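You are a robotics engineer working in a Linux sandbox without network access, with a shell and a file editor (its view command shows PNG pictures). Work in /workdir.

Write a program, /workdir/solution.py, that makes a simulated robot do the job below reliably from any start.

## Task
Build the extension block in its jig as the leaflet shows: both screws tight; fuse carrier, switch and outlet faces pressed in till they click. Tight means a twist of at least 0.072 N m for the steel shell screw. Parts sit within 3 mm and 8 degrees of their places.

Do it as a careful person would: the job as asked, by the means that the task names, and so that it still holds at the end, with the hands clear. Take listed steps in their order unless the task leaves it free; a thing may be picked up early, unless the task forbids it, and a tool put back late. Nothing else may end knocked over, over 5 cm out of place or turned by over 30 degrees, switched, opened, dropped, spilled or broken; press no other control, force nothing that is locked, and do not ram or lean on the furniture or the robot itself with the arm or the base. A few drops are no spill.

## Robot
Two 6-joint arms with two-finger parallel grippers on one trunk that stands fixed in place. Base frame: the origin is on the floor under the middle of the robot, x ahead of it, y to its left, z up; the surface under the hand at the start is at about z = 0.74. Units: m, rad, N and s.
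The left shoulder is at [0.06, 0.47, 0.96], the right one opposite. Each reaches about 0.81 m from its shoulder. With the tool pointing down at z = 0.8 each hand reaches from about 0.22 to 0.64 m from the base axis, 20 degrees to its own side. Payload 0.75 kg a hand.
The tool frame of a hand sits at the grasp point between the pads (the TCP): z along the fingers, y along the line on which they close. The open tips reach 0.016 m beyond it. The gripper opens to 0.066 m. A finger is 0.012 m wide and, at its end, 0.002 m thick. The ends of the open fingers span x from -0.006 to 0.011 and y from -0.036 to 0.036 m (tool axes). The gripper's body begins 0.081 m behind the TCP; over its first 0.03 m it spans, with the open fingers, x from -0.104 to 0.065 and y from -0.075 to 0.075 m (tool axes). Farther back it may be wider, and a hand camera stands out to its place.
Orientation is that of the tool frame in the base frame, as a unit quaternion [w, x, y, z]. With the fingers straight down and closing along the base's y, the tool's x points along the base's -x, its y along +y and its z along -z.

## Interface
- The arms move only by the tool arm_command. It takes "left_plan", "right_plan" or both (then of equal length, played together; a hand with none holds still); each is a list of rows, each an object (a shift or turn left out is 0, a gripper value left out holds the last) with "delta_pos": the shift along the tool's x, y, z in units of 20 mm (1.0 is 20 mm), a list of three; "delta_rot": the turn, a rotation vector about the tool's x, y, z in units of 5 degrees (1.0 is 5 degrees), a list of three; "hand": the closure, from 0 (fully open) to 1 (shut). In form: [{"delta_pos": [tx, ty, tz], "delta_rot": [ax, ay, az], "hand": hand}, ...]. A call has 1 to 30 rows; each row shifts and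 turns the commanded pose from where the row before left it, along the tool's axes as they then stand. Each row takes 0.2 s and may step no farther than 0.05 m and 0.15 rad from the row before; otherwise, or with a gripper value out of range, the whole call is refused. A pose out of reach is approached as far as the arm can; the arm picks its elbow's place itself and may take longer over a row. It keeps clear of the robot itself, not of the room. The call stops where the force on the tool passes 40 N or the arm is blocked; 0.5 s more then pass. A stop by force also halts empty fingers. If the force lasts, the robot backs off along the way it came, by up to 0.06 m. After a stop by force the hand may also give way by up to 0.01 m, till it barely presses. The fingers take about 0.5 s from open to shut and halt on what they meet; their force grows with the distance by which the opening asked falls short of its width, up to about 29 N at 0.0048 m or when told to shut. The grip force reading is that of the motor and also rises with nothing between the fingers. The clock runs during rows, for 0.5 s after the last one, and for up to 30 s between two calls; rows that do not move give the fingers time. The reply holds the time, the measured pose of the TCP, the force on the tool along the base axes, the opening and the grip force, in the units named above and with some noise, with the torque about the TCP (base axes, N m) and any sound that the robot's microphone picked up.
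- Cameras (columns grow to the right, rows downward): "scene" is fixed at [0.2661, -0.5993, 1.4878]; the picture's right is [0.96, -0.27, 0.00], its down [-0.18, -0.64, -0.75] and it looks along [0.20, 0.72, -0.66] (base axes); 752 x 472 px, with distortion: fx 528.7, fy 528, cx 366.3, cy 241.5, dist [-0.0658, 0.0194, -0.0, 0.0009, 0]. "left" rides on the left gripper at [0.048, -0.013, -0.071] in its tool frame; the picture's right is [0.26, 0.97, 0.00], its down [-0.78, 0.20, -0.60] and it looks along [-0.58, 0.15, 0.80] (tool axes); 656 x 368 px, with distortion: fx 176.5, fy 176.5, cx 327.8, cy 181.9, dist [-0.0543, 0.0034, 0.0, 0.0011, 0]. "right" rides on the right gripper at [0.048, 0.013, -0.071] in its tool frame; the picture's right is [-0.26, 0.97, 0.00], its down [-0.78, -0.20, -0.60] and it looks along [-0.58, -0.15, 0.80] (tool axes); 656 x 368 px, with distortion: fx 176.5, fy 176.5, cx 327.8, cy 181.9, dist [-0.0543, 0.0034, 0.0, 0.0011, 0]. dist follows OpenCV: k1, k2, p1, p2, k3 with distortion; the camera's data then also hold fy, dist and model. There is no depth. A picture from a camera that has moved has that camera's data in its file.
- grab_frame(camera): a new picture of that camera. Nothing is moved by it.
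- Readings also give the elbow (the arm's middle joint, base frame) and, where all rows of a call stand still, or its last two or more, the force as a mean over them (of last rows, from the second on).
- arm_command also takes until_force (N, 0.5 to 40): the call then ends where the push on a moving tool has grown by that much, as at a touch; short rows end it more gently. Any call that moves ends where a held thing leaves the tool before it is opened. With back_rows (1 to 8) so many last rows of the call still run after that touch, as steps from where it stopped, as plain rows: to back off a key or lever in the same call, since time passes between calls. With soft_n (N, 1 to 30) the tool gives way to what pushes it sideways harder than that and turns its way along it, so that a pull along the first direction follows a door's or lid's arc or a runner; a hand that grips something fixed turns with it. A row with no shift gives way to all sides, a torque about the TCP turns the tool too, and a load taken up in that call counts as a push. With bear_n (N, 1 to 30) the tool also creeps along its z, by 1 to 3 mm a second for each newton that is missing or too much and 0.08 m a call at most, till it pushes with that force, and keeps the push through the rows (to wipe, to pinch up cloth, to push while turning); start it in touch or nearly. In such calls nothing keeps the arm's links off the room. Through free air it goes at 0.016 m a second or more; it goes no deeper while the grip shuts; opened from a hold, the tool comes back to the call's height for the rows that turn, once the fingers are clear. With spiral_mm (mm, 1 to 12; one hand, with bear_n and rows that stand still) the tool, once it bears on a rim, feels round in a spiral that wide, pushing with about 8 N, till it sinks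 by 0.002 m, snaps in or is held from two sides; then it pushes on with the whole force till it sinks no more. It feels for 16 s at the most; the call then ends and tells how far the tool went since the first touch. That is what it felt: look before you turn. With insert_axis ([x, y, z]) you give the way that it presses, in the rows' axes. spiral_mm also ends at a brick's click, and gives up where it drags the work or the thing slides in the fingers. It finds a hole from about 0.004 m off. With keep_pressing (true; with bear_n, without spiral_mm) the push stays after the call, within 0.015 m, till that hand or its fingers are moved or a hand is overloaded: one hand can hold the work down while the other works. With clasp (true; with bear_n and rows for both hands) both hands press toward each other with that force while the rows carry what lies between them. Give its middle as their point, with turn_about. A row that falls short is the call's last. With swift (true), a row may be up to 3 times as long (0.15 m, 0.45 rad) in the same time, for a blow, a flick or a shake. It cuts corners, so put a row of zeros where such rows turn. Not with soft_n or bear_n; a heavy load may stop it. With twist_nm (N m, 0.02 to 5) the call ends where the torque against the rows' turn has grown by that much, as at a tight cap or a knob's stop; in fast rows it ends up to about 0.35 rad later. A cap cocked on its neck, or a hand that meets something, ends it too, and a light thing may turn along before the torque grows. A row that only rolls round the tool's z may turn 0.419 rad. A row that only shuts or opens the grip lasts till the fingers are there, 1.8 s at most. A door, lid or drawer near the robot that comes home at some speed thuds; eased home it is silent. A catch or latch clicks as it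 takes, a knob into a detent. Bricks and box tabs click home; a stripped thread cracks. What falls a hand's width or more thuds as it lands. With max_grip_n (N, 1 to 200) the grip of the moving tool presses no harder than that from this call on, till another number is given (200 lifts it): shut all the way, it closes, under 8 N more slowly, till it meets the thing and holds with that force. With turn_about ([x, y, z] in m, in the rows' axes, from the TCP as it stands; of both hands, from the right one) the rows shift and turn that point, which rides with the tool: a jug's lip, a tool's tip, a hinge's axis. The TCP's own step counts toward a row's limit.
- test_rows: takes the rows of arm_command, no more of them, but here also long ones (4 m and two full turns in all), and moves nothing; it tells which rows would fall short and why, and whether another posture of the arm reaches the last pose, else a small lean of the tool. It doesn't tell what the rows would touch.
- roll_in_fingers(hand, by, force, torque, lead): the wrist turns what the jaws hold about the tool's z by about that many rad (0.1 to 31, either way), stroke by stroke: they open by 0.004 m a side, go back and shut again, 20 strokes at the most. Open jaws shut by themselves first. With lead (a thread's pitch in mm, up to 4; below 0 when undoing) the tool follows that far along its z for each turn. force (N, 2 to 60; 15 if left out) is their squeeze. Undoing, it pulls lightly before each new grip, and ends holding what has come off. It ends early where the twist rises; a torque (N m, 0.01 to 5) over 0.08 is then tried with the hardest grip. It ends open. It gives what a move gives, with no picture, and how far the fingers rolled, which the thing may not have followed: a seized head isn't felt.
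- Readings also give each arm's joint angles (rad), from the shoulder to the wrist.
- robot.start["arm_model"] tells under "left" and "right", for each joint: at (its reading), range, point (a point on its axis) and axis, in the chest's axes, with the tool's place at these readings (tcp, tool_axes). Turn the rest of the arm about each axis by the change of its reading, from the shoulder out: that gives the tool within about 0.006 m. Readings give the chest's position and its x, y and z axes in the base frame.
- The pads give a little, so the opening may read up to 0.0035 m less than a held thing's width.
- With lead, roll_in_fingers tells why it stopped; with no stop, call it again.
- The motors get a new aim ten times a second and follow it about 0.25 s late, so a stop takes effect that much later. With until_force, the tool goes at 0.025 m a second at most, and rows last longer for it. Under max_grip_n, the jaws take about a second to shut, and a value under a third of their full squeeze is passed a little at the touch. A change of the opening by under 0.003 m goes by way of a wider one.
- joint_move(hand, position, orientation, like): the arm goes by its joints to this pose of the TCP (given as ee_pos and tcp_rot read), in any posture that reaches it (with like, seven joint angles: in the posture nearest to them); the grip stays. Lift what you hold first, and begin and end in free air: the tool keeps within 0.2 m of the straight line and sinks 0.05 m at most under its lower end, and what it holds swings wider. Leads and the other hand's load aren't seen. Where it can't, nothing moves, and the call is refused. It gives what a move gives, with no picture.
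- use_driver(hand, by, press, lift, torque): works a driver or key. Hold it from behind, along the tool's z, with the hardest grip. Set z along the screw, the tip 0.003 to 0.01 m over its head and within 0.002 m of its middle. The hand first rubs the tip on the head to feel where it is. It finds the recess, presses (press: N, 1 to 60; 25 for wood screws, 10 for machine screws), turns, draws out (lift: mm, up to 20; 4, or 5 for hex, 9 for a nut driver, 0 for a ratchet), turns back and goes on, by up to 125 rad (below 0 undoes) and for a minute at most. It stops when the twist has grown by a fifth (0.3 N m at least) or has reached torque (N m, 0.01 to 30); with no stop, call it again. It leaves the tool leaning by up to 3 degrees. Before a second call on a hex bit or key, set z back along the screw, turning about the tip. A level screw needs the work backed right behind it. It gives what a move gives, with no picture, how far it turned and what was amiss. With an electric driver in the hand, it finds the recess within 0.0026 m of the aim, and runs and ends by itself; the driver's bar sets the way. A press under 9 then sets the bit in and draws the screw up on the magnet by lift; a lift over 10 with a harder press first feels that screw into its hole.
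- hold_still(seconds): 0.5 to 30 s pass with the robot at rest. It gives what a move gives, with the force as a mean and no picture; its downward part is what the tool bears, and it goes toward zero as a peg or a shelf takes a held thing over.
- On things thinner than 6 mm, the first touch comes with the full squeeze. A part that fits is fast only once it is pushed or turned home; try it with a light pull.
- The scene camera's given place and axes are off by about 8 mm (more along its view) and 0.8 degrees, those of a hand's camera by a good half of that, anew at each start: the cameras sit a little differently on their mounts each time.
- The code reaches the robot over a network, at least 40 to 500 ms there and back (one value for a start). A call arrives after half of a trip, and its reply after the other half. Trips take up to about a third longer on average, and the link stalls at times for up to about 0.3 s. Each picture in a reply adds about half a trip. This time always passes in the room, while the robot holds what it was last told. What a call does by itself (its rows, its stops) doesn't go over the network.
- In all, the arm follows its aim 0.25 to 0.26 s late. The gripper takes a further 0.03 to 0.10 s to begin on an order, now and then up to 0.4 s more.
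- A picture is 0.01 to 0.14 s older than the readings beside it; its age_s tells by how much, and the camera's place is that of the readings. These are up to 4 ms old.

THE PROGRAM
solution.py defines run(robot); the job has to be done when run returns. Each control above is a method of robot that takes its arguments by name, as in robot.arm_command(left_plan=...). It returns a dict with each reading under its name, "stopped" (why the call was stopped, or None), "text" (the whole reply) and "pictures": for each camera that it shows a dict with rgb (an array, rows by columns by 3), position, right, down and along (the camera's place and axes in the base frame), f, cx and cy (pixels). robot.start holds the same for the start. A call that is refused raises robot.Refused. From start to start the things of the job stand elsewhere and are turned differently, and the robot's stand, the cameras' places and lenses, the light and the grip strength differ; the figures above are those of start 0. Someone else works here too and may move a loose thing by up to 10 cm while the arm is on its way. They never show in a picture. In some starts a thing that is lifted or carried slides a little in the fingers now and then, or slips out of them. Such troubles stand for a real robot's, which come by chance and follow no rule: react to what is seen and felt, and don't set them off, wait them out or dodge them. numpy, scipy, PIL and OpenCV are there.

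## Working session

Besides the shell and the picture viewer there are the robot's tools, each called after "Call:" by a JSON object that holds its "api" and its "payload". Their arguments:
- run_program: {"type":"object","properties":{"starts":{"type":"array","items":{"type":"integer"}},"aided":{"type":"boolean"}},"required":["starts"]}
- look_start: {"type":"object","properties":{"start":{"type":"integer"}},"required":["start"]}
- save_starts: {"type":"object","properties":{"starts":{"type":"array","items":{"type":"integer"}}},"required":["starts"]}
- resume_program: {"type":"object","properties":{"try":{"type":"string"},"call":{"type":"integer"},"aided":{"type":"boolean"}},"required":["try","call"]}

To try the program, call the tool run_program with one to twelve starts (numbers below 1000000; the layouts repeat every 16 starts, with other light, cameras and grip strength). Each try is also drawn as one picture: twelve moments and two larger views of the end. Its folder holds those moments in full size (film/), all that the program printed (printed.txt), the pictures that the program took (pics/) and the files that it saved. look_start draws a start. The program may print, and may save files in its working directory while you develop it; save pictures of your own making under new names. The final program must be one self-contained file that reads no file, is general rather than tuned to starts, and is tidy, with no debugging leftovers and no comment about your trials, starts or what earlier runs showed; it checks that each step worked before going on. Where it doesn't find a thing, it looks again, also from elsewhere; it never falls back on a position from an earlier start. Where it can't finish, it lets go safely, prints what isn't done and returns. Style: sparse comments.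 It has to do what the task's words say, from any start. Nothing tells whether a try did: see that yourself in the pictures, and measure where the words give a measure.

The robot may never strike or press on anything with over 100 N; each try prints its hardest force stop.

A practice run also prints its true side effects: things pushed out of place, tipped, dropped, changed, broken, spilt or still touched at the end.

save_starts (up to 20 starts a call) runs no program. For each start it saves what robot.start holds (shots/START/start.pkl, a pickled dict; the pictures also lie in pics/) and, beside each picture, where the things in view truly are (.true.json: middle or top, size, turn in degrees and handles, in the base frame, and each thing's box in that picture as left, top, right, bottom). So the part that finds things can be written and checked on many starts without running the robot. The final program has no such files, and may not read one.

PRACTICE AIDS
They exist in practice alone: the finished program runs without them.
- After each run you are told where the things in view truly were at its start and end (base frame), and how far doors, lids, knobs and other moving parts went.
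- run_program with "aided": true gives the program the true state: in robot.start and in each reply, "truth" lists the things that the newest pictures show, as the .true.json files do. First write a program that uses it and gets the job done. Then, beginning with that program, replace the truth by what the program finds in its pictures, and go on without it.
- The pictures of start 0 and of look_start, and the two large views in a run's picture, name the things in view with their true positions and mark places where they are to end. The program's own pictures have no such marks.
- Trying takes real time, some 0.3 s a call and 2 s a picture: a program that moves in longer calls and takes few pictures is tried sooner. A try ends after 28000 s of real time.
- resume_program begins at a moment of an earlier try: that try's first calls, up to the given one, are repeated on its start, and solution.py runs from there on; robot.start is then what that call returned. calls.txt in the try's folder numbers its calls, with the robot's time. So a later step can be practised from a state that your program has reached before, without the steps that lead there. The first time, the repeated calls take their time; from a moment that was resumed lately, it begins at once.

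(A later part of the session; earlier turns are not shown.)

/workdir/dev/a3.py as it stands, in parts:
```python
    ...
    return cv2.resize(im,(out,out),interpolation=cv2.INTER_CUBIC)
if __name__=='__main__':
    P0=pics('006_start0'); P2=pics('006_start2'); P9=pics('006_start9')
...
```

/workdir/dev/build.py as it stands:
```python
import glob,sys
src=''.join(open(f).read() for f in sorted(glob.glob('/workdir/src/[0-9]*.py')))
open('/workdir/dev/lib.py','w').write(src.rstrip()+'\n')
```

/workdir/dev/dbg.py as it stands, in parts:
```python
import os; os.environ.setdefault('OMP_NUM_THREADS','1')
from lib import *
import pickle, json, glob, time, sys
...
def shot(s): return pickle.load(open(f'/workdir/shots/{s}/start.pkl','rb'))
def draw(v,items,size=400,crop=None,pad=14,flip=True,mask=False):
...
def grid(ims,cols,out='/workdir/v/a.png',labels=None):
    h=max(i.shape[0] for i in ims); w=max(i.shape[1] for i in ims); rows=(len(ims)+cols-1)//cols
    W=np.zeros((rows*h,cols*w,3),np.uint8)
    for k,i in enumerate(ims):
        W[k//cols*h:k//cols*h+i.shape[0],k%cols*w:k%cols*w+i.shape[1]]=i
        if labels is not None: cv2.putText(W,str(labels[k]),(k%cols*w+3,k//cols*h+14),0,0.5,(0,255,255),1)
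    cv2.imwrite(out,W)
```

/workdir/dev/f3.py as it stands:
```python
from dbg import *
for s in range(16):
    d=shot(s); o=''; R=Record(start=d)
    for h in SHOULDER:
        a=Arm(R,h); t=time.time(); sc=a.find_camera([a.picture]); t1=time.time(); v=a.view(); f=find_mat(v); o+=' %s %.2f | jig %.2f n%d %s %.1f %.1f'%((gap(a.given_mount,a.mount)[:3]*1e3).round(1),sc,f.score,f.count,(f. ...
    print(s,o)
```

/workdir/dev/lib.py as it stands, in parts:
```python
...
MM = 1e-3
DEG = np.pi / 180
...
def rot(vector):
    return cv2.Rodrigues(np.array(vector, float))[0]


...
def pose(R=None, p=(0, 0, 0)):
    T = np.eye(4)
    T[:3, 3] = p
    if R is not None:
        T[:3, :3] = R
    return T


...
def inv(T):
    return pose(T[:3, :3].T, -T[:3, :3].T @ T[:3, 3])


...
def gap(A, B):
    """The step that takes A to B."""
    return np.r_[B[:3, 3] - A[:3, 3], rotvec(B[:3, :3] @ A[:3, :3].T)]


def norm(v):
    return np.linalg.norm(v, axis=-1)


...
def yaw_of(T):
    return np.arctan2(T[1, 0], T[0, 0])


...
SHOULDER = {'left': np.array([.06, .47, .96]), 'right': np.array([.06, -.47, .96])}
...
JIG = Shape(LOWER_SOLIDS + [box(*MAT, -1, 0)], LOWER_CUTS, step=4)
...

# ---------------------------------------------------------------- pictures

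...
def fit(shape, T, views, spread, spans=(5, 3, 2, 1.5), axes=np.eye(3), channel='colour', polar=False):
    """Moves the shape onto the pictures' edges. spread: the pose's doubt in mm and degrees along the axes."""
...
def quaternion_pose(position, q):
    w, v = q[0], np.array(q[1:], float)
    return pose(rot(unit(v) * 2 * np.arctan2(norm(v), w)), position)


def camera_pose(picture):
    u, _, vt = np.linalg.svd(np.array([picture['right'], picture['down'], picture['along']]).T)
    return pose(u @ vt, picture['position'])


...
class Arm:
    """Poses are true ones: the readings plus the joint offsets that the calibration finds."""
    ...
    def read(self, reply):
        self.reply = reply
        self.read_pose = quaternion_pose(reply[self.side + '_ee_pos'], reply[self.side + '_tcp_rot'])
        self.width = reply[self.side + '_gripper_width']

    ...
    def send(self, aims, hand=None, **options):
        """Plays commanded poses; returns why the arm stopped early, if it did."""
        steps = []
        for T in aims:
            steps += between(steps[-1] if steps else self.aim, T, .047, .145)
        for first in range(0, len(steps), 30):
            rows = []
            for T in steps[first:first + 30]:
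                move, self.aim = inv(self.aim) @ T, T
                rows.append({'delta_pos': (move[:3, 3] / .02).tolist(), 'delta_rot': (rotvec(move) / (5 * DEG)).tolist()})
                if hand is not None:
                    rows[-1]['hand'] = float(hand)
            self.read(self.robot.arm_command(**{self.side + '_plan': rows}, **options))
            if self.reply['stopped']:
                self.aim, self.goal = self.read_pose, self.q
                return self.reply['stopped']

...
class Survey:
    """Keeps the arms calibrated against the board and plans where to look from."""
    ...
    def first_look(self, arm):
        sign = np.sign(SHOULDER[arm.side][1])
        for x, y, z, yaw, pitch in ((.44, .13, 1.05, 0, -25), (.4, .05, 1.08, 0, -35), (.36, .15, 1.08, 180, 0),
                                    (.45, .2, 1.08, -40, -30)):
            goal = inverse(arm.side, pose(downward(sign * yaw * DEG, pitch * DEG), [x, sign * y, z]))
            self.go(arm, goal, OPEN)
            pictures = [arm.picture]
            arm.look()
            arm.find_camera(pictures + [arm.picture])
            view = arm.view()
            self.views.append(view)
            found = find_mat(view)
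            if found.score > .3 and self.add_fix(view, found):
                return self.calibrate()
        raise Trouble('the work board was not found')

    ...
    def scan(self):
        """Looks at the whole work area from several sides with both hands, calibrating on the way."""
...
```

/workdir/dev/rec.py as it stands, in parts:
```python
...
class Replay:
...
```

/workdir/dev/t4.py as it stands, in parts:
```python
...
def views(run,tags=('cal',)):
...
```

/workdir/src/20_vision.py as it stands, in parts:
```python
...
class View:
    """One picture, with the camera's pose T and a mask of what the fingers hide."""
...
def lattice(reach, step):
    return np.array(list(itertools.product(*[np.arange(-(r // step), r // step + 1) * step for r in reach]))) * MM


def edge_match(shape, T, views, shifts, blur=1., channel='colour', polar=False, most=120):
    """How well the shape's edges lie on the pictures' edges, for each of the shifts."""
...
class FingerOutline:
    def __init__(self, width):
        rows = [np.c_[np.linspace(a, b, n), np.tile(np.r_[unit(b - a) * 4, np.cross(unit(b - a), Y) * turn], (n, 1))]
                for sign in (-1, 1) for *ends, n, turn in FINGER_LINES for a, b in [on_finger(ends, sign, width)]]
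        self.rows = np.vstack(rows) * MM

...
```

```bash
cd /workdir/dev; cat > f4.py <<'E'
from dbg import *
ref={(13,'left'):(-.7,.9,-1.8),(14,'left'):(-.5,4.8,-.1),(2,'left'):(3.8,4.3,-3.2),(9,'right'):(4.5,-6.1,-5.7),(0,'left'):(.8,4,.7),(3,'left'):(5,-4.3,-7.3)}
ims=[]
for (s,h),r in ref.items():
    d=shot(s); a=Arm(Record(start=d),h); v=View(a.picture,a.given_mount)
    F=FingerOutline(a.width); sh=lattice((13,13,13),1.5)
    m=edge_match(F,np.eye(4),[v],sh,2.,'log',True); m2=edge_match(F,np.eye(4),[v],sh,2.,'log',False)
    k=norm(sh+np.array(r)*MM).argmin()
    print(s,h,r,-sh[m.argmax()]*1e3,m.max(),m[k],'|',-sh[m2.argmax()]*1e3,m2.max(),m2[k], fit(F,pose(p=-np.array(r)*MM),[v],(3,3,3,.3,.3,.3),(6,4,3,2,2),channel='log',polar=True).score)
    ims.append(draw(v,[(F,pose(p=-np.array(r)*MM))],size=500,crop=[0,0,656,368],flip=False))
grid(ims,3)
E
python3 build.py; python3 f4.py
```

```text
13 left (-0.7, 0.9, -1.8) [12.  12.  -4.5] 0.24440279432610335 0.0 | [-0.   1.5 -3. ] 0.9100808108409135 0.9067856801340985 0.6152351893087457
14 left (-0.5, 4.8, -0.1) [12.   7.5 12. ] 0.33518003646922595 0.0 | [-0.  6. -0.] 0.8851200764495546 0.8509288634502319 0.5238280912049071
2 left (3.8, 4.3, -3.2) [-7.5 -9.  -9. ] 0.2458559560317933 0.0 | [ 3.   4.5 -1.5] 0.8803059583538612 0.8686008583222138 0.4808149216226113
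9 right (4.5, -6.1, -5.7) [-4.5  9.  -3. ] 0.26777630224544224 0.0 | [ 4.5 -6.  -4.5] 0.8612195724828443 0.821217014141981 0.4587433277604635
0 left (0.8, 4, 0.7) [12.  -9.  10.5] 0.29835524402006713 0.0 | [-0.   4.5  3. ] 0.869864205386975 0.8621332397071495 0.46641050629763386
3 left (5, -4.3, -7.3) [12.   6.   7.5] 0.20382141452937402 0.0 | [ 4.5 -4.5 -7.5] 0.8905311814862039 0.8905311814862039 0.6103740227369332
```

```bash
cd /workdir/dev; sed -i 's/np.cross(unit(b - a), Y) \* turn/np.cross(Y, unit(b - a)) * turn/' ../src/20_vision.py; python3 build.py; python3 f4.py; python3 f3.py
```

```text
13 left (-0.7, 0.9, -1.8) [-0.   1.5 -3. ] 0.9100808108409135 0.9067856801340985 | [-0.   1.5 -3. ] 0.9100808108409135 0.9067856801340985 0.8351622099563516
14 left (-0.5, 4.8, -0.1) [-0.  6. -0.] 0.8851200764495546 0.8509288634502319 | [-0.  6. -0.] 0.8851200764495546 0.8509288634502319 0.7976228807506587
2 left (3.8, 4.3, -3.2) [ 3.   4.5 -1.5] 0.8803059583538612 0.8686008583222138 | [ 3.   4.5 -1.5] 0.8803059583538612 0.8686008583222138 0.8203147776291418
9 right (4.5, -6.1, -5.7) [ 4.5 -6.  -4.5] 0.8612195724828443 0.821217014141981 | [ 4.5 -6.  -4.5] 0.8612195724828443 0.821217014141981 0.785910262985333
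0 left (0.8, 4, 0.7) [-0.   4.5  3. ] 0.869864205386975 0.8621332397071495 | [-0.   4.5  3. ] 0.869864205386975 0.8621332397071495 0.8061497178932333
3 left (5, -4.3, -7.3) [ 4.5 -4.5 -7.5] 0.8905311814862039 0.8905311814862039 | [ 4.5 -4.5 -7.5] 0.8905311814862039 0.8905311814862039 0.8560010397754317
0  [0.8 3.9 0.8] 0.81 | jig 0.21 n517 [556.  52. 738.] 0.1 0.7 [-6.1 -1.9 -1.5] 0.74 | jig 0.30 n530 [557.  67. 767.] 0.1 0.8
1  [-4.3 -5.6  2.9] 0.83 | jig 0.32 n451 [569.  65. 749.] 0.1 0.7 [-5.5 -3.1  3. ] 0.81 | jig 0.15 n72 [594. -87. 750.] 0.1 0.3
2  [ 3.9  4.5 -3.4] 0.82 | jig 0.22 n436 [544.  53. 740.] 0.2 0.7 [13.   4.7 -2.3] 0.74 | jig 0.23 n441 [550.  34. 748.] 0.1 0.6
3  [ 5.  -4.3 -7.3] 0.86 | jig 0.43 n259 [605. -52. 758.] 0.1 0.5 [ 3.2 -1.4 -4.4] 0.76 | jig 0.44 n359 [581. -54. 763.] 0.1 0.7
4  [-5.7  3.7  2.1] 0.85 | jig 0.43 n467 [558.  -3. 762.] 0.2 0.8 [-5.9 -4.7  0.6] 0.76 | jig 0.30 n544 [545.  -8. 751.] 0.2 0.8
5  [-6.7 -0.5  2.2] 0.82 | jig 0.30 n299 [542.  23. 753.] 0.1 0.5 [-3.3 -2.5  7.1] 0.79 | jig 0.31 n533 [536.  47. 742.] 0.1 0.7
6  [  7.4  -4.7 -11. ] 0.80 | jig 0.29 n444 [553.  47. 749.] 0.1 0.7 [-5.4 -3.9  7.9] 0.80 | jig 0.36 n523 [552.  27. 759.] 0.1 0.7
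7  [ 1.  -2.4 -1.7] 0.80 | jig 0.27 n338 [556.   1. 744.] 0.1 0.6 [ 4.9 -0.3 -8.4] 0.80 | jig 0.24 n321 [568.   3. 747.] 0.1 0.5
8  [ 0.3 -1.4 -0.4] 0.84 | jig 0.32 n305 [534.  29. 744.] 0.1 0.6 [ 0.7 -1.5 -1.1] 0.81 | jig 0.48 n393 [508.  64. 740.] 0.1 0.6
9  [-3.5  4.7 -6.1] 0.80 | jig 0.50 n474 [540.  45. 750.] 0.1 0.7 [ 4.5 -6.1 -5.6] 0.79 | jig 0.24 n379 [564.  43. 751.] 0.1 0.7
10  [ 4.8  1.  -8.1] 0.83 | jig 0.39 n421 [556.  50. 758.] 0.1 0.6 [ 1.3  2.7 -3.7] 0.77 | jig 0.31 n355 [534.  41. 743.] 0.1 0.6
11  [-5.5 -0.4 11.6] 0.87 | jig 0.32 n349 [531.  52. 735.] 0.1 0.6 [ 2.8  0.8 -3.1] 0.74 | jig 0.37 n472 [557.  39. 763.] 0.1 0.7
12  [-1.8 -3.4 -3.1] 0.86 | jig 0.40 n333 [544.  41. 754.] 0.1 0.6 [-1.1  1.5  6.7] 0.81 | jig 0.36 n256 [550.  50. 765.] 0.1 0.4
13  [-0.6  0.9 -1.9] 0.84 | jig 0.35 n392 [564.  43. 756.] 0.1 0.7 [ 5.5  5.  -7.2] 0.75 | jig 0.32 n306 [548.  36. 760.] 0.1 0.5
14  [-0.5  4.6 -0.2] 0.80 | jig 0.29 n492 [569.  39. 766.] 0.1 0.6 [-6.3 -1.5  5.7] 0.85 | jig 0.45 n426 [564.  27. 758.] 0.1 0.6
15  [ 1.5 -4.  -4.7] 0.86 | jig 0.29 n352 [546.  36. 753.] 0.1 0.5 [4.1 2.3 0.6] 0.84 | jig 0.45 n395 [549.  42. 757.] 0.1 0.6
```

```bash
cd /workdir/dev; cat dry.py; cat ../solution.py | head -40; cat ../runs/006_start9/calls.txt | head -20; ls ../runs/006_start9
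```

```text
import sys; sys.path.insert(0,'/workdir'); sys.path.insert(0,'/workdir/dev')
from kin import *
import solution, collections
class Fake:
    Refused=Exception
    def __init__(s,n): s.start=pickle.load(open(f'/workdir/shots/{n}/start.pkl','rb')); s.t=0
    def arm_command(s,**k):
        for a in ('left_plan','right_plan'):
            if a in k: s.t+=len(k[a])*.2+.5
        return s.start
    def grab_frame(s,camera): return s.start
    def hold_still(s,seconds): return s.start
os.chdir('/tmp'); f=Fake(int(sys.argv[1])); solution.run(f); print('time',f.t)
import sys; sys.path.insert(0,'/workdir/dev')
from kin import *
D=np.radians
MID=np.array([0,-13,8,2,-6,0])*1e-3; HALF=np.array([5.5,14,8,4,4,5])*1e-3
def run(robot):
    b=Bot(robot); rng=np.random.default_rng(1)
    sid=[s for s in range(16) if np.allclose(pickle.load(open(f'/workdir/shots/{s}/start.pkl','rb'))['left_ee_pos'],robot.start['left_ee_pos'],atol=1e-3)][0]
    try:
        def at(h,p,yaw,tilt,head=None,tag='',hand=None,cam=None):
            T=tool(p,D(yaw),D(tilt),head_of(h,p) if head is None else D(head)); q=ik(h,T)
            if q is None or (q<LO).any() or (q>HI).any(): print('no ik',h,p,yaw,tilt); return
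            U=T.copy(); U[2,3]+=.02
            if ik(h,U) is None: U=T
            b.play(h,b.jline(h,U)); b.play(h,[fk(h,q+MID)]*2,hand); b.grab(cam or h,tag); b.play(h,[U])
        def around(h,c,tag,yaws,dz=.045,tilt=28):
            for y in yaws:
                u=np.array([np.cos(D(y)),np.sin(D(y)),0]); at(h,np.array(c)+u*.012+[0,0,dz],y,tilt,y,tag)
        b.jgo('right',tool([.25,-.45,1.08]))
        h='left'
        if sid==14:
            T=tool([.53,.09,.83],D(-90),D(18),D(-90)); b.jgo(h,T); q=ik(h,T); U=T.copy(); U[2,3]+=.012
            for k in range(8):
                b.play(h,[U,U]); b.play(h,b.line(h,T,.004),); b.log[-1][1]['e']='rep'
            for amp in (1.0,1.5):
              for k in range(8):
                qq=q+rng.uniform(-1,1,6)*.006
                b.play(h,[fk(h,qq+MID+(HALF+amp*.012*(1-i/7))*(-1)**i*[1,1,-1,1,1,1]) for i in range(8) for _ in range(2)]+[fk(h,qq+MID)]); b.log[-1][1]['e']='deg%.1f'%amp
            for rows in (1,2):
              for d in (0,2,4,6,9):
                for sg in (1,1,1,-1,-1,-1):
                    qq=q_of(h,b.last); b.play(h,[fk(h,qq+MID+sg*(HALF+d*1e-3)*[1,1,-1,1,1,1])]*rows+[fk(h,qq+MID)]); b.log[-1][1]['e']='pulse%d %d'%(rows,sg*d)
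        if sid==0:
            b.jgo(h,tool([.45,.2,.9]))
            around(h,[.478,.155,.762],'sleeve',[30,-20,-70,-120,-160]); around(h,[.492,.057,.767],'fuse',[10,-40,-90,-120])
            around(h,[.369,.198,.753],'face',[60,0,-60,-120,-170]); around(h,[.55,.25,.761],'strip',[40,0,-40,-80,-120,-160],.04)
            around(h,[.57,.25,.761],'strip',[0,-20],.035,42)
            around(h,[.55,.12,.765],'shell',[0,-45,-90],.055); around(h,[.389,.08,.76],'upper',[20,-30,-80,-130],.05); around(h,[.389,-.02,.76],'upper',[-10,-60,-110],.05)
        if sid==2:
            b.jgo(h,tool([.45,.2,.9]))
            around(h,[.377,.135,.752],'screw',[50,0,-50,-100,-150],.035,35); around(h,[.615,.111,.768],'switch',[-5,-30,-55],.05,35);  around(h,[.457,.156,.758],'face',[40,-10,-60,-110,-160],.04)
1 3.1 s arm_command
2 4.6 s arm_command
3 6.7 s arm_command
4 7.8 s arm_command
5 8.0 s grab_frame
6 8.9 s arm_command
7 11.2 s arm_command
8 12.3 s arm_command
9 12.4 s grab_frame
10 13.4 s arm_command
11 15.7 s arm_command
12 16.7 s arm_command
13 16.9 s grab_frame
14 18.0 s arm_command
15 20.3 s arm_command
16 21.4 s arm_command
17 21.5 s grab_frame
18 22.5 s arm_command
19 24.4 s arm_command
20 25.6 s arm_command
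calls.txt
film
film.png
log.pkl
pics
printed.txt
solution.py
```

```bash
cd /workdir/dev; cat > build.py <<'E'
import glob,sys
src=''.join(open(f).read() for f in sorted(glob.glob('/workdir/src/[0-9]*.py')))
open('/workdir/dev/lib.py','w').write(src.rstrip()+'\n')
if len(sys.argv)>1:
    extra='' if sys.argv[1]=='final' else '\n\n'+open(f'/workdir/dev/{sys.argv[1]}.py').read().replace('from lib import *','')
    open('/workdir/solution.py','w').write(src.rstrip()+'\n'+extra)
E
cat > exp1.py <<'E'
from lib import *
import sys,time,pickle,traceback; sys.path.insert(0,'/workdir/dev')
np.set_printoptions(precision=3,suppress=True,linewidth=200)
def run(robot):
    from rec import Rec
    robot=Rec(robot); S=Survey(robot)
    try:
        S.scan()
        for v in S.views: print(v.arm.side, hasattr(v,'fix'), (gap(v.fix.jig,inv(v.T)@S.jig)*1e3).round(1) if hasattr(v,'fix') else '')
        for a in S.arms.values(): print(a.side,a.offset,gap(a.given_mount,a.mount)*1e3)
        print(S.jig[:3,3],yaw_of(S.jig)/DEG,time.process_time())
    except Exception: traceback.print_exc(file=sys.stdout)
E
sed -i 's/found.score > .3 and/found.score > .2 and/' ../src/50_survey.py
cat > dry.py <<'E'
import os; os.environ['OMP_NUM_THREADS']='1'
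import sys; sys.path.insert(0,'/workdir'); sys.path.insert(0,'/workdir/dev')
import solution, pickle, numpy as np
from solution import *
from scipy.spatial.transform import Rotation as Ro
class Fake:
    Refused=KeyError
    def __init__(s,n):
        s.start=pickle.load(open(f'/workdir/shots/{n}/start.pkl','rb')); s.t=0; s.n=0; s.p=0
        s.T={h:quaternion_pose(s.start[h+'_ee_pos'],s.start[h+'_tcp_rot']) for h in SHOULDER}; s.w={h:.066 for h in SHOULDER}
        s.M={h:inv(s.T[h])@camera_pose(s.start['pictures'][h]) for h in SHOULDER}
    def reply(s):
        r=dict(s.start,pictures={},stopped=None,time=s.t); s.n+=1
        for h,T in s.T.items(): r[h+'_ee_pos']=T[:3,3].tolist(); r[h+'_tcp_rot']=np.roll(Ro.from_matrix(T[:3,:3]).as_quat(),1).tolist(); r[h+'_gripper_width']=s.w[h]
        return r
    def arm_command(s,**k):
        for h in SHOULDER:
            for r in k.get(h+'_plan',[]):
                assert norm(r['delta_pos'])*.02<=.05 and norm(r['delta_rot'])*5*DEG<=.15
                s.T[h]=s.T[h]@pose(rot(np.array(r['delta_rot'])*5*DEG),np.array(r['delta_pos'])*.02); s.t+=.2
                if 'hand' in r: s.w[h]=.066*(1-r['hand'])
        s.t+=.5; return s.reply()
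    def grab_frame(s,camera):
        r=s.reply(); s.p+=1; p=dict(s.start['pictures'][camera])
        if camera!='scene': C=s.T[camera]@s.M[camera]; p.update(position=C[:3,3].tolist(),right=C[:3,0].tolist(),down=C[:3,1].tolist(),along=C[:3,2].tolist())
        r['pictures']={camera:p}; return r
    def hold_still(s,seconds): return s.reply()
    def roll_in_fingers(s,**k): return s.reply()
if __name__=='__main__':
    os.chdir('/tmp'); f=Fake(int(sys.argv[1])); solution.run(f); print('time',f.t,'calls',f.n,'pics',f.p)
E
python3 build.py exp1; time python3 dry.py 3
```

```text
left True [  0.3   0.    1.5 -42.1   3.7  -0.7]
left False 
left False 
left False 
left False 
left False 
left False 
left False 
right False 
right False 
right True [  0.4   1.3  -0.4 -38.9  30.5  17.6]
right False 
right False 
right False 
right False 
right False 
right False 
right False 
left [ 0.1   -0.049 -0.04   0.057  0.173 -0.037] [ 5.031 -4.285 -7.038 -3.778  1.347  2.383]
right [ 0.063 -0.065  0.     0.051  0.302 -0.153] [ 3.369 -1.302 -4.606  2.796  1.782  1.705]
[ 0.429 -0.001  0.739] -74.22634271887031 12.803615807
time 69.60000000000039 calls 38 pics 18
real	0m13.614s
user	0m12.620s
sys	0m0.393s
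```

Call:
{"api": "run_program", "payload": {"starts": [0,2,3,7,9,11], "aided": true}}

```text
start 0: the program ran to its end; ended at 86 s after 35 calls; force stops 0; side effects: none; picture: runs/007_start0/film.png
truly, at the start (base frame, m): grey cord sleeve middle [0.478, 0.155, 0.762], turned -61.0 degrees; upper block shell middle [0.389, 0.036, 0.759], turned 98.0 degrees; brass contact strip middle [0.59, 0.25, 0.761], turned -90.0 degrees; brass contact strip middle [0.55, 0.25, 0.761], turned -90.0 degrees; blue fuse carrier middle [0.492, 0.057, 0.767], turned 131.0 degrees; black mains switch middle [0.586, -0.243, 0.75], turned -3.0 degrees; steel shell screw middle [0.356, -0.136, 0.75], turned 16.0 degrees; steel shell screw middle [0.485, -0.123, 0.762], turned -52.0 degrees; pink outlet face middle [0.429, 0.324, 0.752], turned 103.0 degrees; pink outlet face middle [0.369, 0.198, 0.753], turned 68.0 degrees; pink outlet face middle [0.657, 0.337, 0.746], turned -93.0 degrees; cross screwdriver middle [0.444, -0.192, 0.858], turned 92.0 degrees; extension block work board middle [0.505, 0.045, 0.775], turned -90.0 degrees; lower block shell middle [0.55, 0.045, 0.765], turned -90.0 degrees; cross screwdriver middle [0.574, -0.289, 0.858], turned 92.0 degrees; white socket module middle [0.45, -0.32, 0.765], turned -90.0 degrees
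truly, at the end (base frame, m): grey cord sleeve middle [0.478, 0.155, 0.762], turned -61.0 degrees; upper block shell middle [0.389, 0.036, 0.759], turned 98.0 degrees; brass contact strip middle [0.59, 0.25, 0.761], turned -90.0 degrees; brass contact strip middle [0.55, 0.25, 0.761], turned -90.0 degrees; blue fuse carrier middle [0.492, 0.057, 0.767], turned 131.0 degrees; black mains switch middle [0.586, -0.243, 0.75], turned -3.0 degrees; steel shell screw middle [0.356, -0.136, 0.75], turned 16.0 degrees; pink outlet face middle [0.429, 0.324, 0.752], turned 103.0 degrees; pink outlet face middle [0.369, 0.198, 0.753], turned 68.0 degrees; pink outlet face middle [0.657, 0.337, 0.746], turned -93.0 degrees; cross screwdriver middle [0.444, -0.192, 0.858], turned 92.0 degrees; white socket module middle [0.45, -0.32, 0.765], turned -90.0 degrees; cross screwdriver middle [0.574, -0.289, 0.858], turned 92.0 degrees; grey module frame middle [0.567, -0.395, 0.758], turned -90.0 degrees; extension block work board middle [0.505, 0.045, 0.775], turned -90.0 degrees; lower block shell middle [0.55, 0.045, 0.765], turned -90.0 degrees
left True [  0.8  -2.4   4.  -22.3   9.6  13. ]
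left True [-0.9  1.1 -1.  -7.2 -2.6 -5.3]
left True [ -0.8   1.2   0.2 -15.9   8.4  -8.9]
left True [-1.2  0.3 -0.  10.5 20.6 11.3]
left True [  0.8  -2.2  -1.3  -7.2 -15.4   7.6]
left True [ 1.  -1.2  1.1 19.1 -8.5 -0.3]
left True [  2.3  -1.    2.8 -11.9 -23.9  -7.6]
left True [ 0.8  3.4 -0.6  6.1  5.2 11.6]
right True [ -0.4   1.2   1.2 -19.  -18.9 -10. ]
right True [  0.9   0.6  -1.6  19.3 -12.1  -1.2]
right True [ 0.1  1.  -2.9  1.6 15.3  8.7]
right True [ 1.3 -0.6 -0.8  2.3 16.4 22.4]
right True [  0.3  -1.2   0.7 -14.2   3.   -0.5]
right True [ -1.2   2.4   3.2 -12.2 -31.8  12.3]
right True [-0.5  0.6  0.6  0.5 13.4  3.3]
right True [  1.3   1.6  -2.4  22.9   6.8 -13. ]
left [-0.002  0.003  0.004 -0.021 -0.008  0.018] [ 0.607  3.878  0.958 -4.013 -8.007 -4.343]
right [-0.034  0.021 -0.019  0.076  0.048  0.049] [-7.718 -1.532 -1.501  5.614  1.583  0.738]
[0.549 0.042 0.746] -90.65922914411702 18.874030626

start 2: the program ran to its end; ended at 80 s after 34 calls; force stops 0; side effects: none; picture: runs/007_start2/film.png
truly, at the start (base frame, m): grey cord sleeve middle [0.332, -0.036, 0.75], turned -26.0 degrees; upper block shell middle [0.444, -0.049, 0.759], turned -88.0 degrees; brass contact strip middle [0.59, 0.25, 0.761], turned -90.0 degrees; brass contact strip middle [0.55, 0.25, 0.761], turned -90.0 degrees; blue fuse carrier middle [0.557, -0.104, 0.767], turned -70.0 degrees; black mains switch middle [0.615, 0.111, 0.768], turned 96.0 degrees; steel shell screw middle [0.377, 0.135, 0.75], turned -58.0 degrees; pink outlet face middle [0.309, 0.019, 0.746], turned -100.0 degrees; pink outlet face middle [0.622, 0.041, 0.758], turned 154.0 degrees; pink outlet face middle [0.457, 0.156, 0.758], turned -87.0 degrees; cross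 screwdriver middle [0.444, -0.192, 0.858], turned 92.0 degrees; extension block work board middle [0.505, 0.045, 0.775], turned -90.0 degrees; panda eye middle [0.478, 0.405, 0.761], turned -90.0 degrees; lower block shell middle [0.55, 0.045, 0.765], turned -90.0 degrees; cross screwdriver middle [0.574, -0.289, 0.858], turned 92.0 degrees; white socket module middle [0.45, -0.32, 0.765], turned -90.0 degrees
truly, at the end (base frame, m): grey cord sleeve middle [0.332, -0.036, 0.75], turned -26.0 degrees; upper block shell middle [0.444, -0.049, 0.759], turned -88.0 degrees; brass contact strip middle [0.59, 0.25, 0.761], turned -90.0 degrees; brass contact strip middle [0.55, 0.25, 0.761], turned -90.0 degrees; blue fuse carrier middle [0.557, -0.104, 0.767], turned -70.0 degrees; black mains switch middle [0.615, 0.111, 0.768], turned 96.0 degrees; steel shell screw middle [0.377, 0.135, 0.75], turned -58.0 degrees; steel shell screw middle [0.625, -0.224, 0.75], turned -73.0 degrees; pink outlet face middle [0.309, 0.019, 0.746], turned -100.0 degrees; pink outlet face middle [0.622, 0.041, 0.758], turned 154.0 degrees; pink outlet face middle [0.457, 0.156, 0.758], turned -87.0 degrees; extension block work board middle [0.505, 0.045, 0.775], turned -90.0 degrees; lower block shell middle [0.55, 0.045, 0.765], turned -90.0 degrees; cross screwdriver middle [0.444, -0.192, 0.858], turned 92.0 degrees; cross screwdriver middle [0.574, -0.289, 0.858], turned 92.0 degrees; white socket module middle [0.45, -0.32, 0.765], turned -90.0 degrees
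left True [  1.    0.2   1.7 -28.8 -20.6  -8.2]
left True [  0.6   0.6   0.2 -11.   -6.   -5.6]
left True [-0.1 -0.4 -1.7 14.7 -3.6 -2.1]
left True [ 0.  -0.5  0.  -3.  12.5  1.6]
left True [-0.7  0.  -0.1 -2.   8.6 -1.5]
left True [-0.5  1.1 -0.2 20.9  7.3 -4.4]
left True [  0.2  -1.6   1.9 -25.2 -30.7  -0.7]
left True [ -1.5  -0.9   6.1 -19.7  -1.8  -3.6]
right True [  1.1   1.    0.7 -35.8 -19.   -2.7]
right True [ -0.7  -0.8   0.5   8.9 -10.8  -4.8]
right True [ 3.6  2.3 -6.5 -0.8 29.  -1.2]
right True [ 1.8  0.9  2.5 16.4 13.6 -4. ]
right True [  1.8  -1.    0.4 -20.4 -16.5 -10.5]
right True [ 0.3  0.8  0.2  8.3  1.1 11.5]
right True [ -0.    1.1   0.5 -33.4  -0.7  23.5]
right True [ -0.3   0.7  -2.9 -14.2 -13.9  -0.1]
left [-0.016  0.009 -0.011  0.016 -0.019 -0.006] [ 3.577  3.992 -3.302 -9.722 -5.494  0.355]
right [ 0.004  0.021 -0.018 -0.021 -0.003 -0.045] [11.405  5.626 -3.6   -1.4   13.335 -3.457]
[0.552 0.043 0.747] -90.50041830149357 19.789621164

start 3: the program ran to its end; ended at 72 s after 34 calls; force stops 0; side effects: none; picture: runs/007_start3/film.png
truly, at the start (base frame, m): grey cord sleeve middle [0.675, -0.192, 0.762], turned -57.0 degrees; upper block shell middle [0.493, -0.055, 0.759], turned -90.0 degrees; brass contact strip middle [0.64, 0.15, 0.761], turned -90.0 degrees; brass contact strip middle [0.6, 0.15, 0.761], turned -90.0 degrees; blue fuse carrier middle [0.414, -0.116, 0.746], turned -92.0 degrees; black mains switch middle [0.667, -0.343, 0.75], turned -156.0 degrees; steel shell screw middle [0.53, -0.301, 0.762], turned 67.0 degrees; steel shell screw middle [0.457, -0.27, 0.762], turned 163.0 degrees; pink outlet face middle [0.353, 0.114, 0.746], turned -1.0 degrees; pink outlet face middle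 [0.507, 0.117, 0.758], turned -113.0 degrees; pink outlet face middle [0.375, -0.018, 0.746], turned -129.0 degrees; cross screwdriver middle [0.494, -0.292, 0.858], turned 92.0 degrees; cross screwdriver middle [0.624, -0.389, 0.858], turned 92.0 degrees; white socket module middle [0.5, -0.42, 0.765], turned -90.0 degrees; extension block work board middle [0.555, -0.055, 0.775], turned -90.0 degrees; cream switch module middle [0.5, -0.475, 0.768], turned -90.0 degrees
truly, at the end (base frame, m): grey cord sleeve middle [0.675, -0.192, 0.762], turned -57.0 degrees; upper block shell middle [0.493, -0.055, 0.759], turned -90.0 degrees; brass contact strip middle [0.64, 0.15, 0.761], turned -90.0 degrees; brass contact strip middle [0.6, 0.15, 0.761], turned -90.0 degrees; blue fuse carrier middle [0.414, -0.116, 0.746], turned -92.0 degrees; black mains switch middle [0.667, -0.343, 0.75], turned -156.0 degrees; steel shell screw middle [0.53, -0.301, 0.762], turned 67.0 degrees; steel shell screw middle [0.457, -0.27, 0.762], turned 163.0 degrees; pink outlet face middle [0.353, 0.114, 0.746], turned -1.0 degrees; pink outlet face middle [0.507, 0.117, 0.758], turned -113.0 degrees; pink outlet face middle [0.375, -0.018, 0.746], turned -129.0 degrees; cross screwdriver middle [0.624, -0.389, 0.858], turned 92.0 degrees; cross screwdriver middle [0.494, -0.292, 0.858], turned 92.0 degrees; lower block shell middle [0.6, -0.055, 0.765], turned -90.0 degrees; extension block work board middle [0.555, -0.055, 0.775], turned -90.0 degrees; extension block leaflet middle [0.825, -0.027, 0.873], turned -92.0 degrees
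left True [ -0.2   1.7  -3.3  14.5 -13.   -3.7]
left True [ 0.3  0.6 -0.5 -2.1 -5.5 -2.4]
left True [ -1.3  -0.8   1.8  -1.6 -15.4   8.1]
left True [ -0.5  -0.3   1.5 -19.4 -18.7 -21.6]
left True [  2.8   0.5   2.5 -20.3 -17.4   1.8]
left True [ 1.3 -0.5 -0.3  0.  -2.4 -6.1]
left True [ -0.5   0.7  -0.1 -18.1   3.7  -7.8]
left True [-0.6  0.2  0.6 -3.1 20.5 16.2]
right True [  1.7  -1.6   1.    9.6 -18.3  -2.6]
right False 
right True [-2.7  0.4  1.5 -4.1 -3.7 -8.4]
right True [  4.1   0.4  -0.6   9.3   8.6 -19.5]
right True [ -0.6  -0.2  -0.5  -4.9 -13.8  -1. ]
right True [  0.6   0.7  -1.2 -25.3 -11.    3.8]
right True [ 0.1  0.2  0.3 -1.4  1.2  5. ]
right True [-0.4 -1.9 -1.5  4.6 -4.1  2.1]
left [-0.003  0.012 -0.01   0.033  0.045  0.069] [ 5.405 -3.321 -7.245 -1.636 -0.137  3.389]
right [ 0.01   0.006  0.001  0.005 -0.021  0.032] [ 4.268 -0.87  -3.876  1.878 -2.289  3.155]
[ 0.599 -0.048  0.747] -89.81161029412331 17.548565002

start 7: the program ran to its end; ended at 80 s after 35 calls; force stops 0; side effects: none; picture: runs/007_start7/film.png
truly, at the start (base frame, m): grey cord sleeve middle [0.616, -0.078, 0.762], turned -133.0 degrees; upper block shell middle [0.396, -0.011, 0.759], turned -124.0 degrees; brass contact strip middle [0.59, 0.2, 0.761], turned -90.0 degrees; brass contact strip middle [0.55, 0.2, 0.761], turned -90.0 degrees; blue fuse carrier middle [0.484, -0.251, 0.767], turned -168.0 degrees; black mains switch middle [0.413, -0.149, 0.768], turned -116.0 degrees; steel shell screw middle [0.354, -0.221, 0.75], turned 153.0 degrees; steel shell screw middle [0.474, -0.167, 0.762], turned -99.0 degrees; pink outlet face middle [0.469, 0.232, 0.758], turned 57.0 degrees; pink outlet face middle [0.636, 0.272, 0.752],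 turned -74.0 degrees; pink outlet face middle [0.618, 0.089, 0.758], turned -119.0 degrees; cross screwdriver middle [0.444, -0.242, 0.858], turned 92.0 degrees; cross screwdriver middle [0.574, -0.339, 0.858], turned 92.0 degrees; white socket module middle [0.45, -0.37, 0.765], turned -90.0 degrees; panda eye middle [0.478, 0.355, 0.761], turned -90.0 degrees; cream switch module middle [0.45, -0.425, 0.768], turned -90.0 degrees
truly, at the end (base frame, m): grey cord sleeve middle [0.616, -0.078, 0.762], turned -133.0 degrees; upper block shell middle [0.396, -0.011, 0.759], turned -124.0 degrees; brass contact strip middle [0.59, 0.2, 0.761], turned -90.0 degrees; brass contact strip middle [0.55, 0.2, 0.761], turned -90.0 degrees; blue fuse carrier middle [0.484, -0.251, 0.767], turned -168.0 degrees; black mains switch middle [0.413, -0.149, 0.768], turned -116.0 degrees; steel shell screw middle [0.354, -0.221, 0.75], turned 153.0 degrees; steel shell screw middle [0.474, -0.167, 0.762], turned -99.0 degrees; pink outlet face middle [0.469, 0.232, 0.758], turned 57.0 degrees; pink outlet face middle [0.636, 0.272, 0.752], turned -74.0 degrees; pink outlet face middle [0.618, 0.089, 0.758], turned -119.0 degrees; cross screwdriver middle [0.574, -0.339, 0.858], turned 92.0 degrees; cross screwdriver middle [0.444, -0.242, 0.858], turned 92.0 degrees; white socket module middle [0.45, -0.37, 0.765], turned -90.0 degrees; grey module frame middle [0.567, -0.445, 0.758], turned -90.0 degrees; cream switch module middle [0.45, -0.425, 0.768], turned -90.0 degrees
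left True [ -0.    0.2  -0.7 -43.3 -11.9  -7.4]
left True [ -0.    0.   -0.2 -23.4   0.5  -4.4]
left True [-1.   0.7 -0.7 -4.9 -1.1  0.1]
left True [ 1.   0.4 -1.2  7.9  3.5 -6.8]
left True [ 0.4  0.8  1.2 26.3  8.7 -9.9]
left True [ 1.  -2.1  2.3 14.8 25.7 18.1]
left True [-2.7 -0.3 -0.8  9.7 18.1  7.7]
left True [ 1.9  0.7  0.6 13.3  1.7  8.3]
right True [  1.4  -0.3  -0.6 -23.9 -15.2  -4.1]
right True [  2.3   2.8  -2.6 -20.8   5.1 -21.9]
right True [-3.2  0.5  5.4 34.   5.5  8.9]
right True [ -0.3   1.4  -0.8   4.2 -13.7  -2.9]
right True [ 0.2 -1.   0.5 -1.3  2.   4.5]
right True [  0.2   2.3   0.4 -15.   -8.3   8.1]
right True [ 0.2  0.9 -1.3 20.8 -9.9  2.6]
right True [-4.1 -1.4  1.6  7.2  9.1  7.2]
left [ 0.016  0.015 -0.013 -0.062  0.012  0.013] [  1.484  -2.913  -1.345  -8.571 -11.715  -6.655]
right [-0.027  0.009  0.009  0.064  0.015 -0.03 ] [ 4.197 -0.556 -8.744  6.271 -1.393 -6.229]
[ 0.547 -0.007  0.744] -90.82643974676022 17.866321879

start 9: the program ran to its end; ended at 91 s after 36 calls; force stops 0; side effects: none; picture: runs/007_start9/film.png
truly, at the start (base frame, m): grey cord sleeve middle [0.615, -0.184, 0.762], turned -44.0 degrees; upper block shell middle [0.443, 0.045, 0.759], turned -90.0 degrees; brass contact strip middle [0.59, 0.25, 0.761], turned -90.0 degrees; brass contact strip middle [0.55, 0.25, 0.761], turned -90.0 degrees; blue fuse carrier middle [0.408, -0.087, 0.767], turned 81.0 degrees; black mains switch middle [0.361, 0.033, 0.756], turned -1.0 degrees; steel shell screw middle [0.59, -0.135, 0.762], turned 170.0 degrees; steel shell screw middle [0.575, -0.228, 0.743], turned 103.0 degrees; pink outlet face middle [0.468, 0.292, 0.758], turned 35.0 degrees; pink outlet face middle [0.328, 0.161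, 0.746], turned -34.0 degrees; pink outlet face middle [0.31, 0.052, 0.746], turned 170.0 degrees; cross screwdriver middle [0.444, -0.192, 0.858], turned 92.0 degrees; cross screwdriver middle [0.574, -0.289, 0.858], turned 92.0 degrees; extension block work board middle [0.505, 0.045, 0.775], turned -90.0 degrees; white socket module middle [0.45, -0.32, 0.765], turned -90.0 degrees; lower block shell middle [0.55, 0.045, 0.765], turned -90.0 degrees
truly, at the end (base frame, m): grey cord sleeve middle [0.615, -0.184, 0.762], turned -44.0 degrees; upper block shell middle [0.443, 0.045, 0.759], turned -90.0 degrees; brass contact strip middle [0.59, 0.25, 0.761], turned -90.0 degrees; brass contact strip middle [0.55, 0.25, 0.761], turned -90.0 degrees; blue fuse carrier middle [0.408, -0.087, 0.767], turned 81.0 degrees; black mains switch middle [0.361, 0.033, 0.756], turned -1.0 degrees; steel shell screw middle [0.59, -0.135, 0.762], turned 170.0 degrees; steel shell screw middle [0.575, -0.228, 0.743], turned 103.0 degrees; pink outlet face middle [0.468, 0.292, 0.758], turned 35.0 degrees; pink outlet face middle [0.328, 0.161, 0.746], turned -34.0 degrees; pink outlet face middle [0.31, 0.052, 0.746], turned 170.0 degrees; extension block work board middle [0.505, 0.045, 0.775], turned -90.0 degrees; lower block shell middle [0.55, 0.045, 0.765], turned -90.0 degrees; cross screwdriver middle [0.444, -0.192, 0.858], turned 92.0 degrees; cross screwdriver middle [0.574, -0.289, 0.858], turned 92.0 degrees; white socket module middle [0.45, -0.32, 0.765], turned -90.0 degrees
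left True [ 0.2 -0.5  1.  17.1 11.1 14.4]
left True [ 0.  -0.1 -1.5 13.7  2.3 -0.1]
left True [ -0.2   0.8  -1.7 -15.1  14.4  -4.5]
left True [-0.1  0.7  1.  17.2 -3.5 -4.6]
left True [ -0.4   0.5   0.4 -15.8 -23.  -11.9]
left True [ 0.7 -0.2  1.7 -4.7 23.2  8. ]
left True [  0.5  -2.4   0.2 -10.4  -3.   -1.8]
left True [ 0.2 -0.2  0.6 11.3 -5.   3.1]
right True [  1.9   0.1   2.  -22.2 -13.4  -2.6]
right True [ -1.6  -0.9   0.4  -0.3 -21.  -15.1]
right True [  0.8   2.4   2.7  -3.4 -15.2  -9.1]
right True [ 0.2  1.1 -2.3 -0.6 -0.4 -0.7]
right True [  1.4   0.8  -0.5 -13.3 -31.1  10.8]
right True [-0.1  0.2 -1.1  8.3  6.9  1.7]
right True [1.6 0.2 2.4 0.4 9.1 3.7]
right True [ -0.2   1.6  -3.6 -10.4 -12.4  -8.8]
left [-0.008  0.015  0.004  0.011 -0.025 -0.022] [-3.599  4.6   -6.196  4.027  4.609 -4.152]
right [-0.022  0.024 -0.014  0.049  0.013  0.003] [ 3.553 -5.428 -5.966 -3.205 -4.509  0.87 ]
[0.55  0.044 0.743] -90.57899028031346 20.106884303

start 11: the program ran to its end; ended at 107 s after 36 calls; force stops 0; side effects: none; picture: runs/007_start11/film.png
truly, at the start (base frame, m): grey cord sleeve middle [0.652, -0.219, 0.749], turned -105.0 degrees; upper block shell middle [0.337, 0.127, 0.753], turned -106.0 degrees; brass contact strip middle [0.59, 0.25, 0.761], turned -90.0 degrees; brass contact strip middle [0.55, 0.25, 0.761], turned -90.0 degrees; blue fuse carrier middle [0.396, -0.064, 0.767], turned 91.0 degrees; black mains switch middle [0.349, -0.106, 0.756], turned -128.0 degrees; steel shell screw middle [0.425, 0.125, 0.762], turned -41.0 degrees; pink outlet face middle [0.411, 0.308, 0.758], turned -164.0 degrees; pink outlet face middle [0.304, -0.044, 0.746], turned -33.0 degrees; pink outlet face middle [0.473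, 0.165, 0.758], turned -49.0 degrees; panda eye middle [0.478, 0.405, 0.761], turned -90.0 degrees; cross screwdriver middle [0.444, -0.192, 0.858], turned 92.0 degrees; pink panda nose middle [0.478, 0.46, 0.761], turned -90.0 degrees; black panda ear middle [0.424, 0.485, 0.763], turned -90.0 degrees; white panda face middle [0.555, 0.45, 0.76], turned -90.0 degrees; panda eye middle [0.478, 0.515, 0.761], turned -90.0 degrees
truly, at the end (base frame, m): grey cord sleeve middle [0.652, -0.219, 0.749], turned -105.0 degrees; upper block shell middle [0.337, 0.127, 0.753], turned -106.0 degrees; brass contact strip middle [0.59, 0.25, 0.761], turned -90.0 degrees; brass contact strip middle [0.55, 0.25, 0.761], turned -90.0 degrees; blue fuse carrier middle [0.396, -0.064, 0.767], turned 91.0 degrees; black mains switch middle [0.349, -0.106, 0.756], turned -128.0 degrees; steel shell screw middle [0.425, 0.125, 0.762], turned -41.0 degrees; steel shell screw middle [0.625, -0.168, 0.762], turned 108.0 degrees; pink outlet face middle [0.411, 0.308, 0.758], turned -164.0 degrees; pink outlet face middle [0.304, -0.044, 0.746], turned -33.0 degrees; pink outlet face middle [0.473, 0.165, 0.758], turned -49.0 degrees; white socket module middle [0.45, -0.32, 0.765], turned -90.0 degrees; cross screwdriver middle [0.444, -0.192, 0.858], turned 92.0 degrees; cream switch module middle [0.45, -0.375, 0.768], turned -90.0 degrees; grey dimmer module middle [0.45, -0.43, 0.77], turned -90.0 degrees; cross screwdriver middle [0.574, -0.289, 0.858], turned 92.0 degrees
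left True [ 0.6 -0.5  1.5 19.2  5.8 21.4]
left True [ -0.5   1.3  -0.   16.4 -15.7  -7.8]
left True [ -2.9   0.9  -5.2 -34.3 -20.9 -10.3]
left True [ 0.4 -0.2 -1.2 -0.6 19.4 -5.6]
left True [ -0.2   0.9   0.6  -5.  -20.5  -4.1]
left True [  1.1  -0.5   1.3 -12.1  23.3   5.3]
left True [ 0.9  0.9  0.1 28.6  0.5 -3.3]
left True [  0.2  -1.5  -0.6  10.9   2.7 -12.2]
right True [  0.9  -0.7   1.3 -22.  -12.2  -5.1]
right True [ -1.6  -0.7   0.7   1.6 -17.5 -11.2]
right True [ 1.6  2.9  0.4 -4.6 17.1  6.7]
right True [3.2 0.7 0.5 2.1 5.  5.2]
right True [-0.4  1.  -0.7  5.7  7.9  6.9]
right True [-0.3 -0.6 -0.8 12.6  4.4  6.5]
right True [  0.6   1.4  -2.  -15.1  -8.3  -1.5]
right True [ 0.  -2.2  2.5 -2.4 -7.9  0.3]
left [ 0.003 -0.006  0.008 -0.048 -0.046 -0.069] [-5.878 -0.404 11.118  4.583  0.215 -3.06 ]
right [-0.026  0.003 -0.005  0.036  0.015 -0.026] [ 1.984  1.546 -3.305  5.028  1.79  -0.489]
[0.554 0.039 0.752] -91.06751303061249 20.180867297
```

```bash
cd /workdir/dev; cat > g1.py <<'E'
from dbg import *
from rec import *
for s in (0,2,3,7,9,11):
    S=Survey(Replay(f'007_start{s}'))
    try: S.scan()
    except End as e: print(e)
    for v in S.views: v.cache={}
    pickle.dump(S,open(f'S7_{s}.pkl','wb'))
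E
python3 g1.py; cat > g2.py <<'E'
from dbg import *
S=pickle.load(open('S7_0.pkl','rb'))
ims=[draw(v,[(JIG,v.T@v.fix.jig)],size=984,crop=[0,0,656,368],flip=False) for v in S.views[:4]]
grid(ims,2)
for v in S.views: 
    f=fit(JIG,v.T@v.fix.jig,[v],(5,5,5,2,2,2),(2,1.5),polar=True); print(f.score,f.count,np.sqrt(np.diag(np.linalg.inv(f.info)))*1e3, v.read_q)
E
python3 g2.py
```

```text
0.2150037947465631 681.8045451023505 [0.216 0.263 0.64  3.631 7.341 2.108] [-0.86   0.325  1.233  0.353  1.305  2.241]
0.3340073774239006 466.466177311813 [0.303 0.177 0.282 2.017 3.221 2.879] [-1.021  0.603  1.401  0.103  0.988  1.263]
0.21024874915613403 659.9711640275696 [0.254 0.21  0.303 3.31  4.199 1.189] [-0.739  0.32   1.734 -0.069  0.911 -0.487]
0.3085939623674606 603.426458777674 [0.143 0.098 0.25  3.434 3.325 1.808] [-0.665  0.722  1.158 -0.048  1.094 -1.716]
0.46534937508012986 78.0 [ 249709.054   47747.029 1038447.655 3365288.908 2240292.909  679039.717] [-0.236  0.919  0.855 -0.473  1.117 -0.471]
0.2560551523611996 328.1910182458667 [0.188 0.159 0.459 3.339 4.351 2.922] [-0.576  0.976  0.638  0.092  1.523  0.13 ]
0.3375486148353797 201.61430236473612 [0.239 0.167 0.594 3.286 3.291 1.505] [-0.452  0.842  0.88   0.038  1.739  1.842]
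0.2855955018421412 65.0506429522525 [  15417.368  465561.183 2457267.692 2595802.117   27101.885   15526.056] [-0.538  0.037  2.182  0.015  0.738 -2.826]
0.28694883359313617 669.4944504727396 [0.189 0.183 0.454 3.349 8.278 1.73 ] [ 0.861  0.302  1.265 -0.343  1.284 -2.233]
0.38625593158578664 709.8372484002449 [0.122 0.085 0.27  2.012 3.191 0.986] [ 0.999  0.593  1.394 -0.657  0.87  -2.629]
0.33500084498258953 862.6455144825984 [0.047 0.076 0.187 0.866 2.011 0.599] [ 0.836  1.03   0.589 -0.151  1.312 -2.763]
0.3704466390657165 596.8473978694626 [0.13  0.339 0.426 2.514 4.064 1.587] [ 0.56   0.898  0.568  0.207  1.49  -1.07 ]
0.3251225535901243 335.6528412288877 [0.271 0.18  0.927 5.975 8.913 3.149] [ 0.665  0.723  0.797 -0.099  1.532 -0.159]
0.2697487179360807 632.8309220490333 [0.191 0.211 0.17  1.178 3.328 1.51 ] [ 0.949  0.676  1.199 -0.045  1.203 -0.049]
0.28570222057761824 623.4703644404628 [0.291 0.193 0.24  2.621 4.653 2.267] [0.913 0.378 1.698 0.05  0.931 0.272]
0.37925222672637177 258.6332876487611 [0.687 0.296 0.702 3.401 6.377 1.328] [ 1.004  0.23   2.065 -0.646  0.826 -0.577]
```

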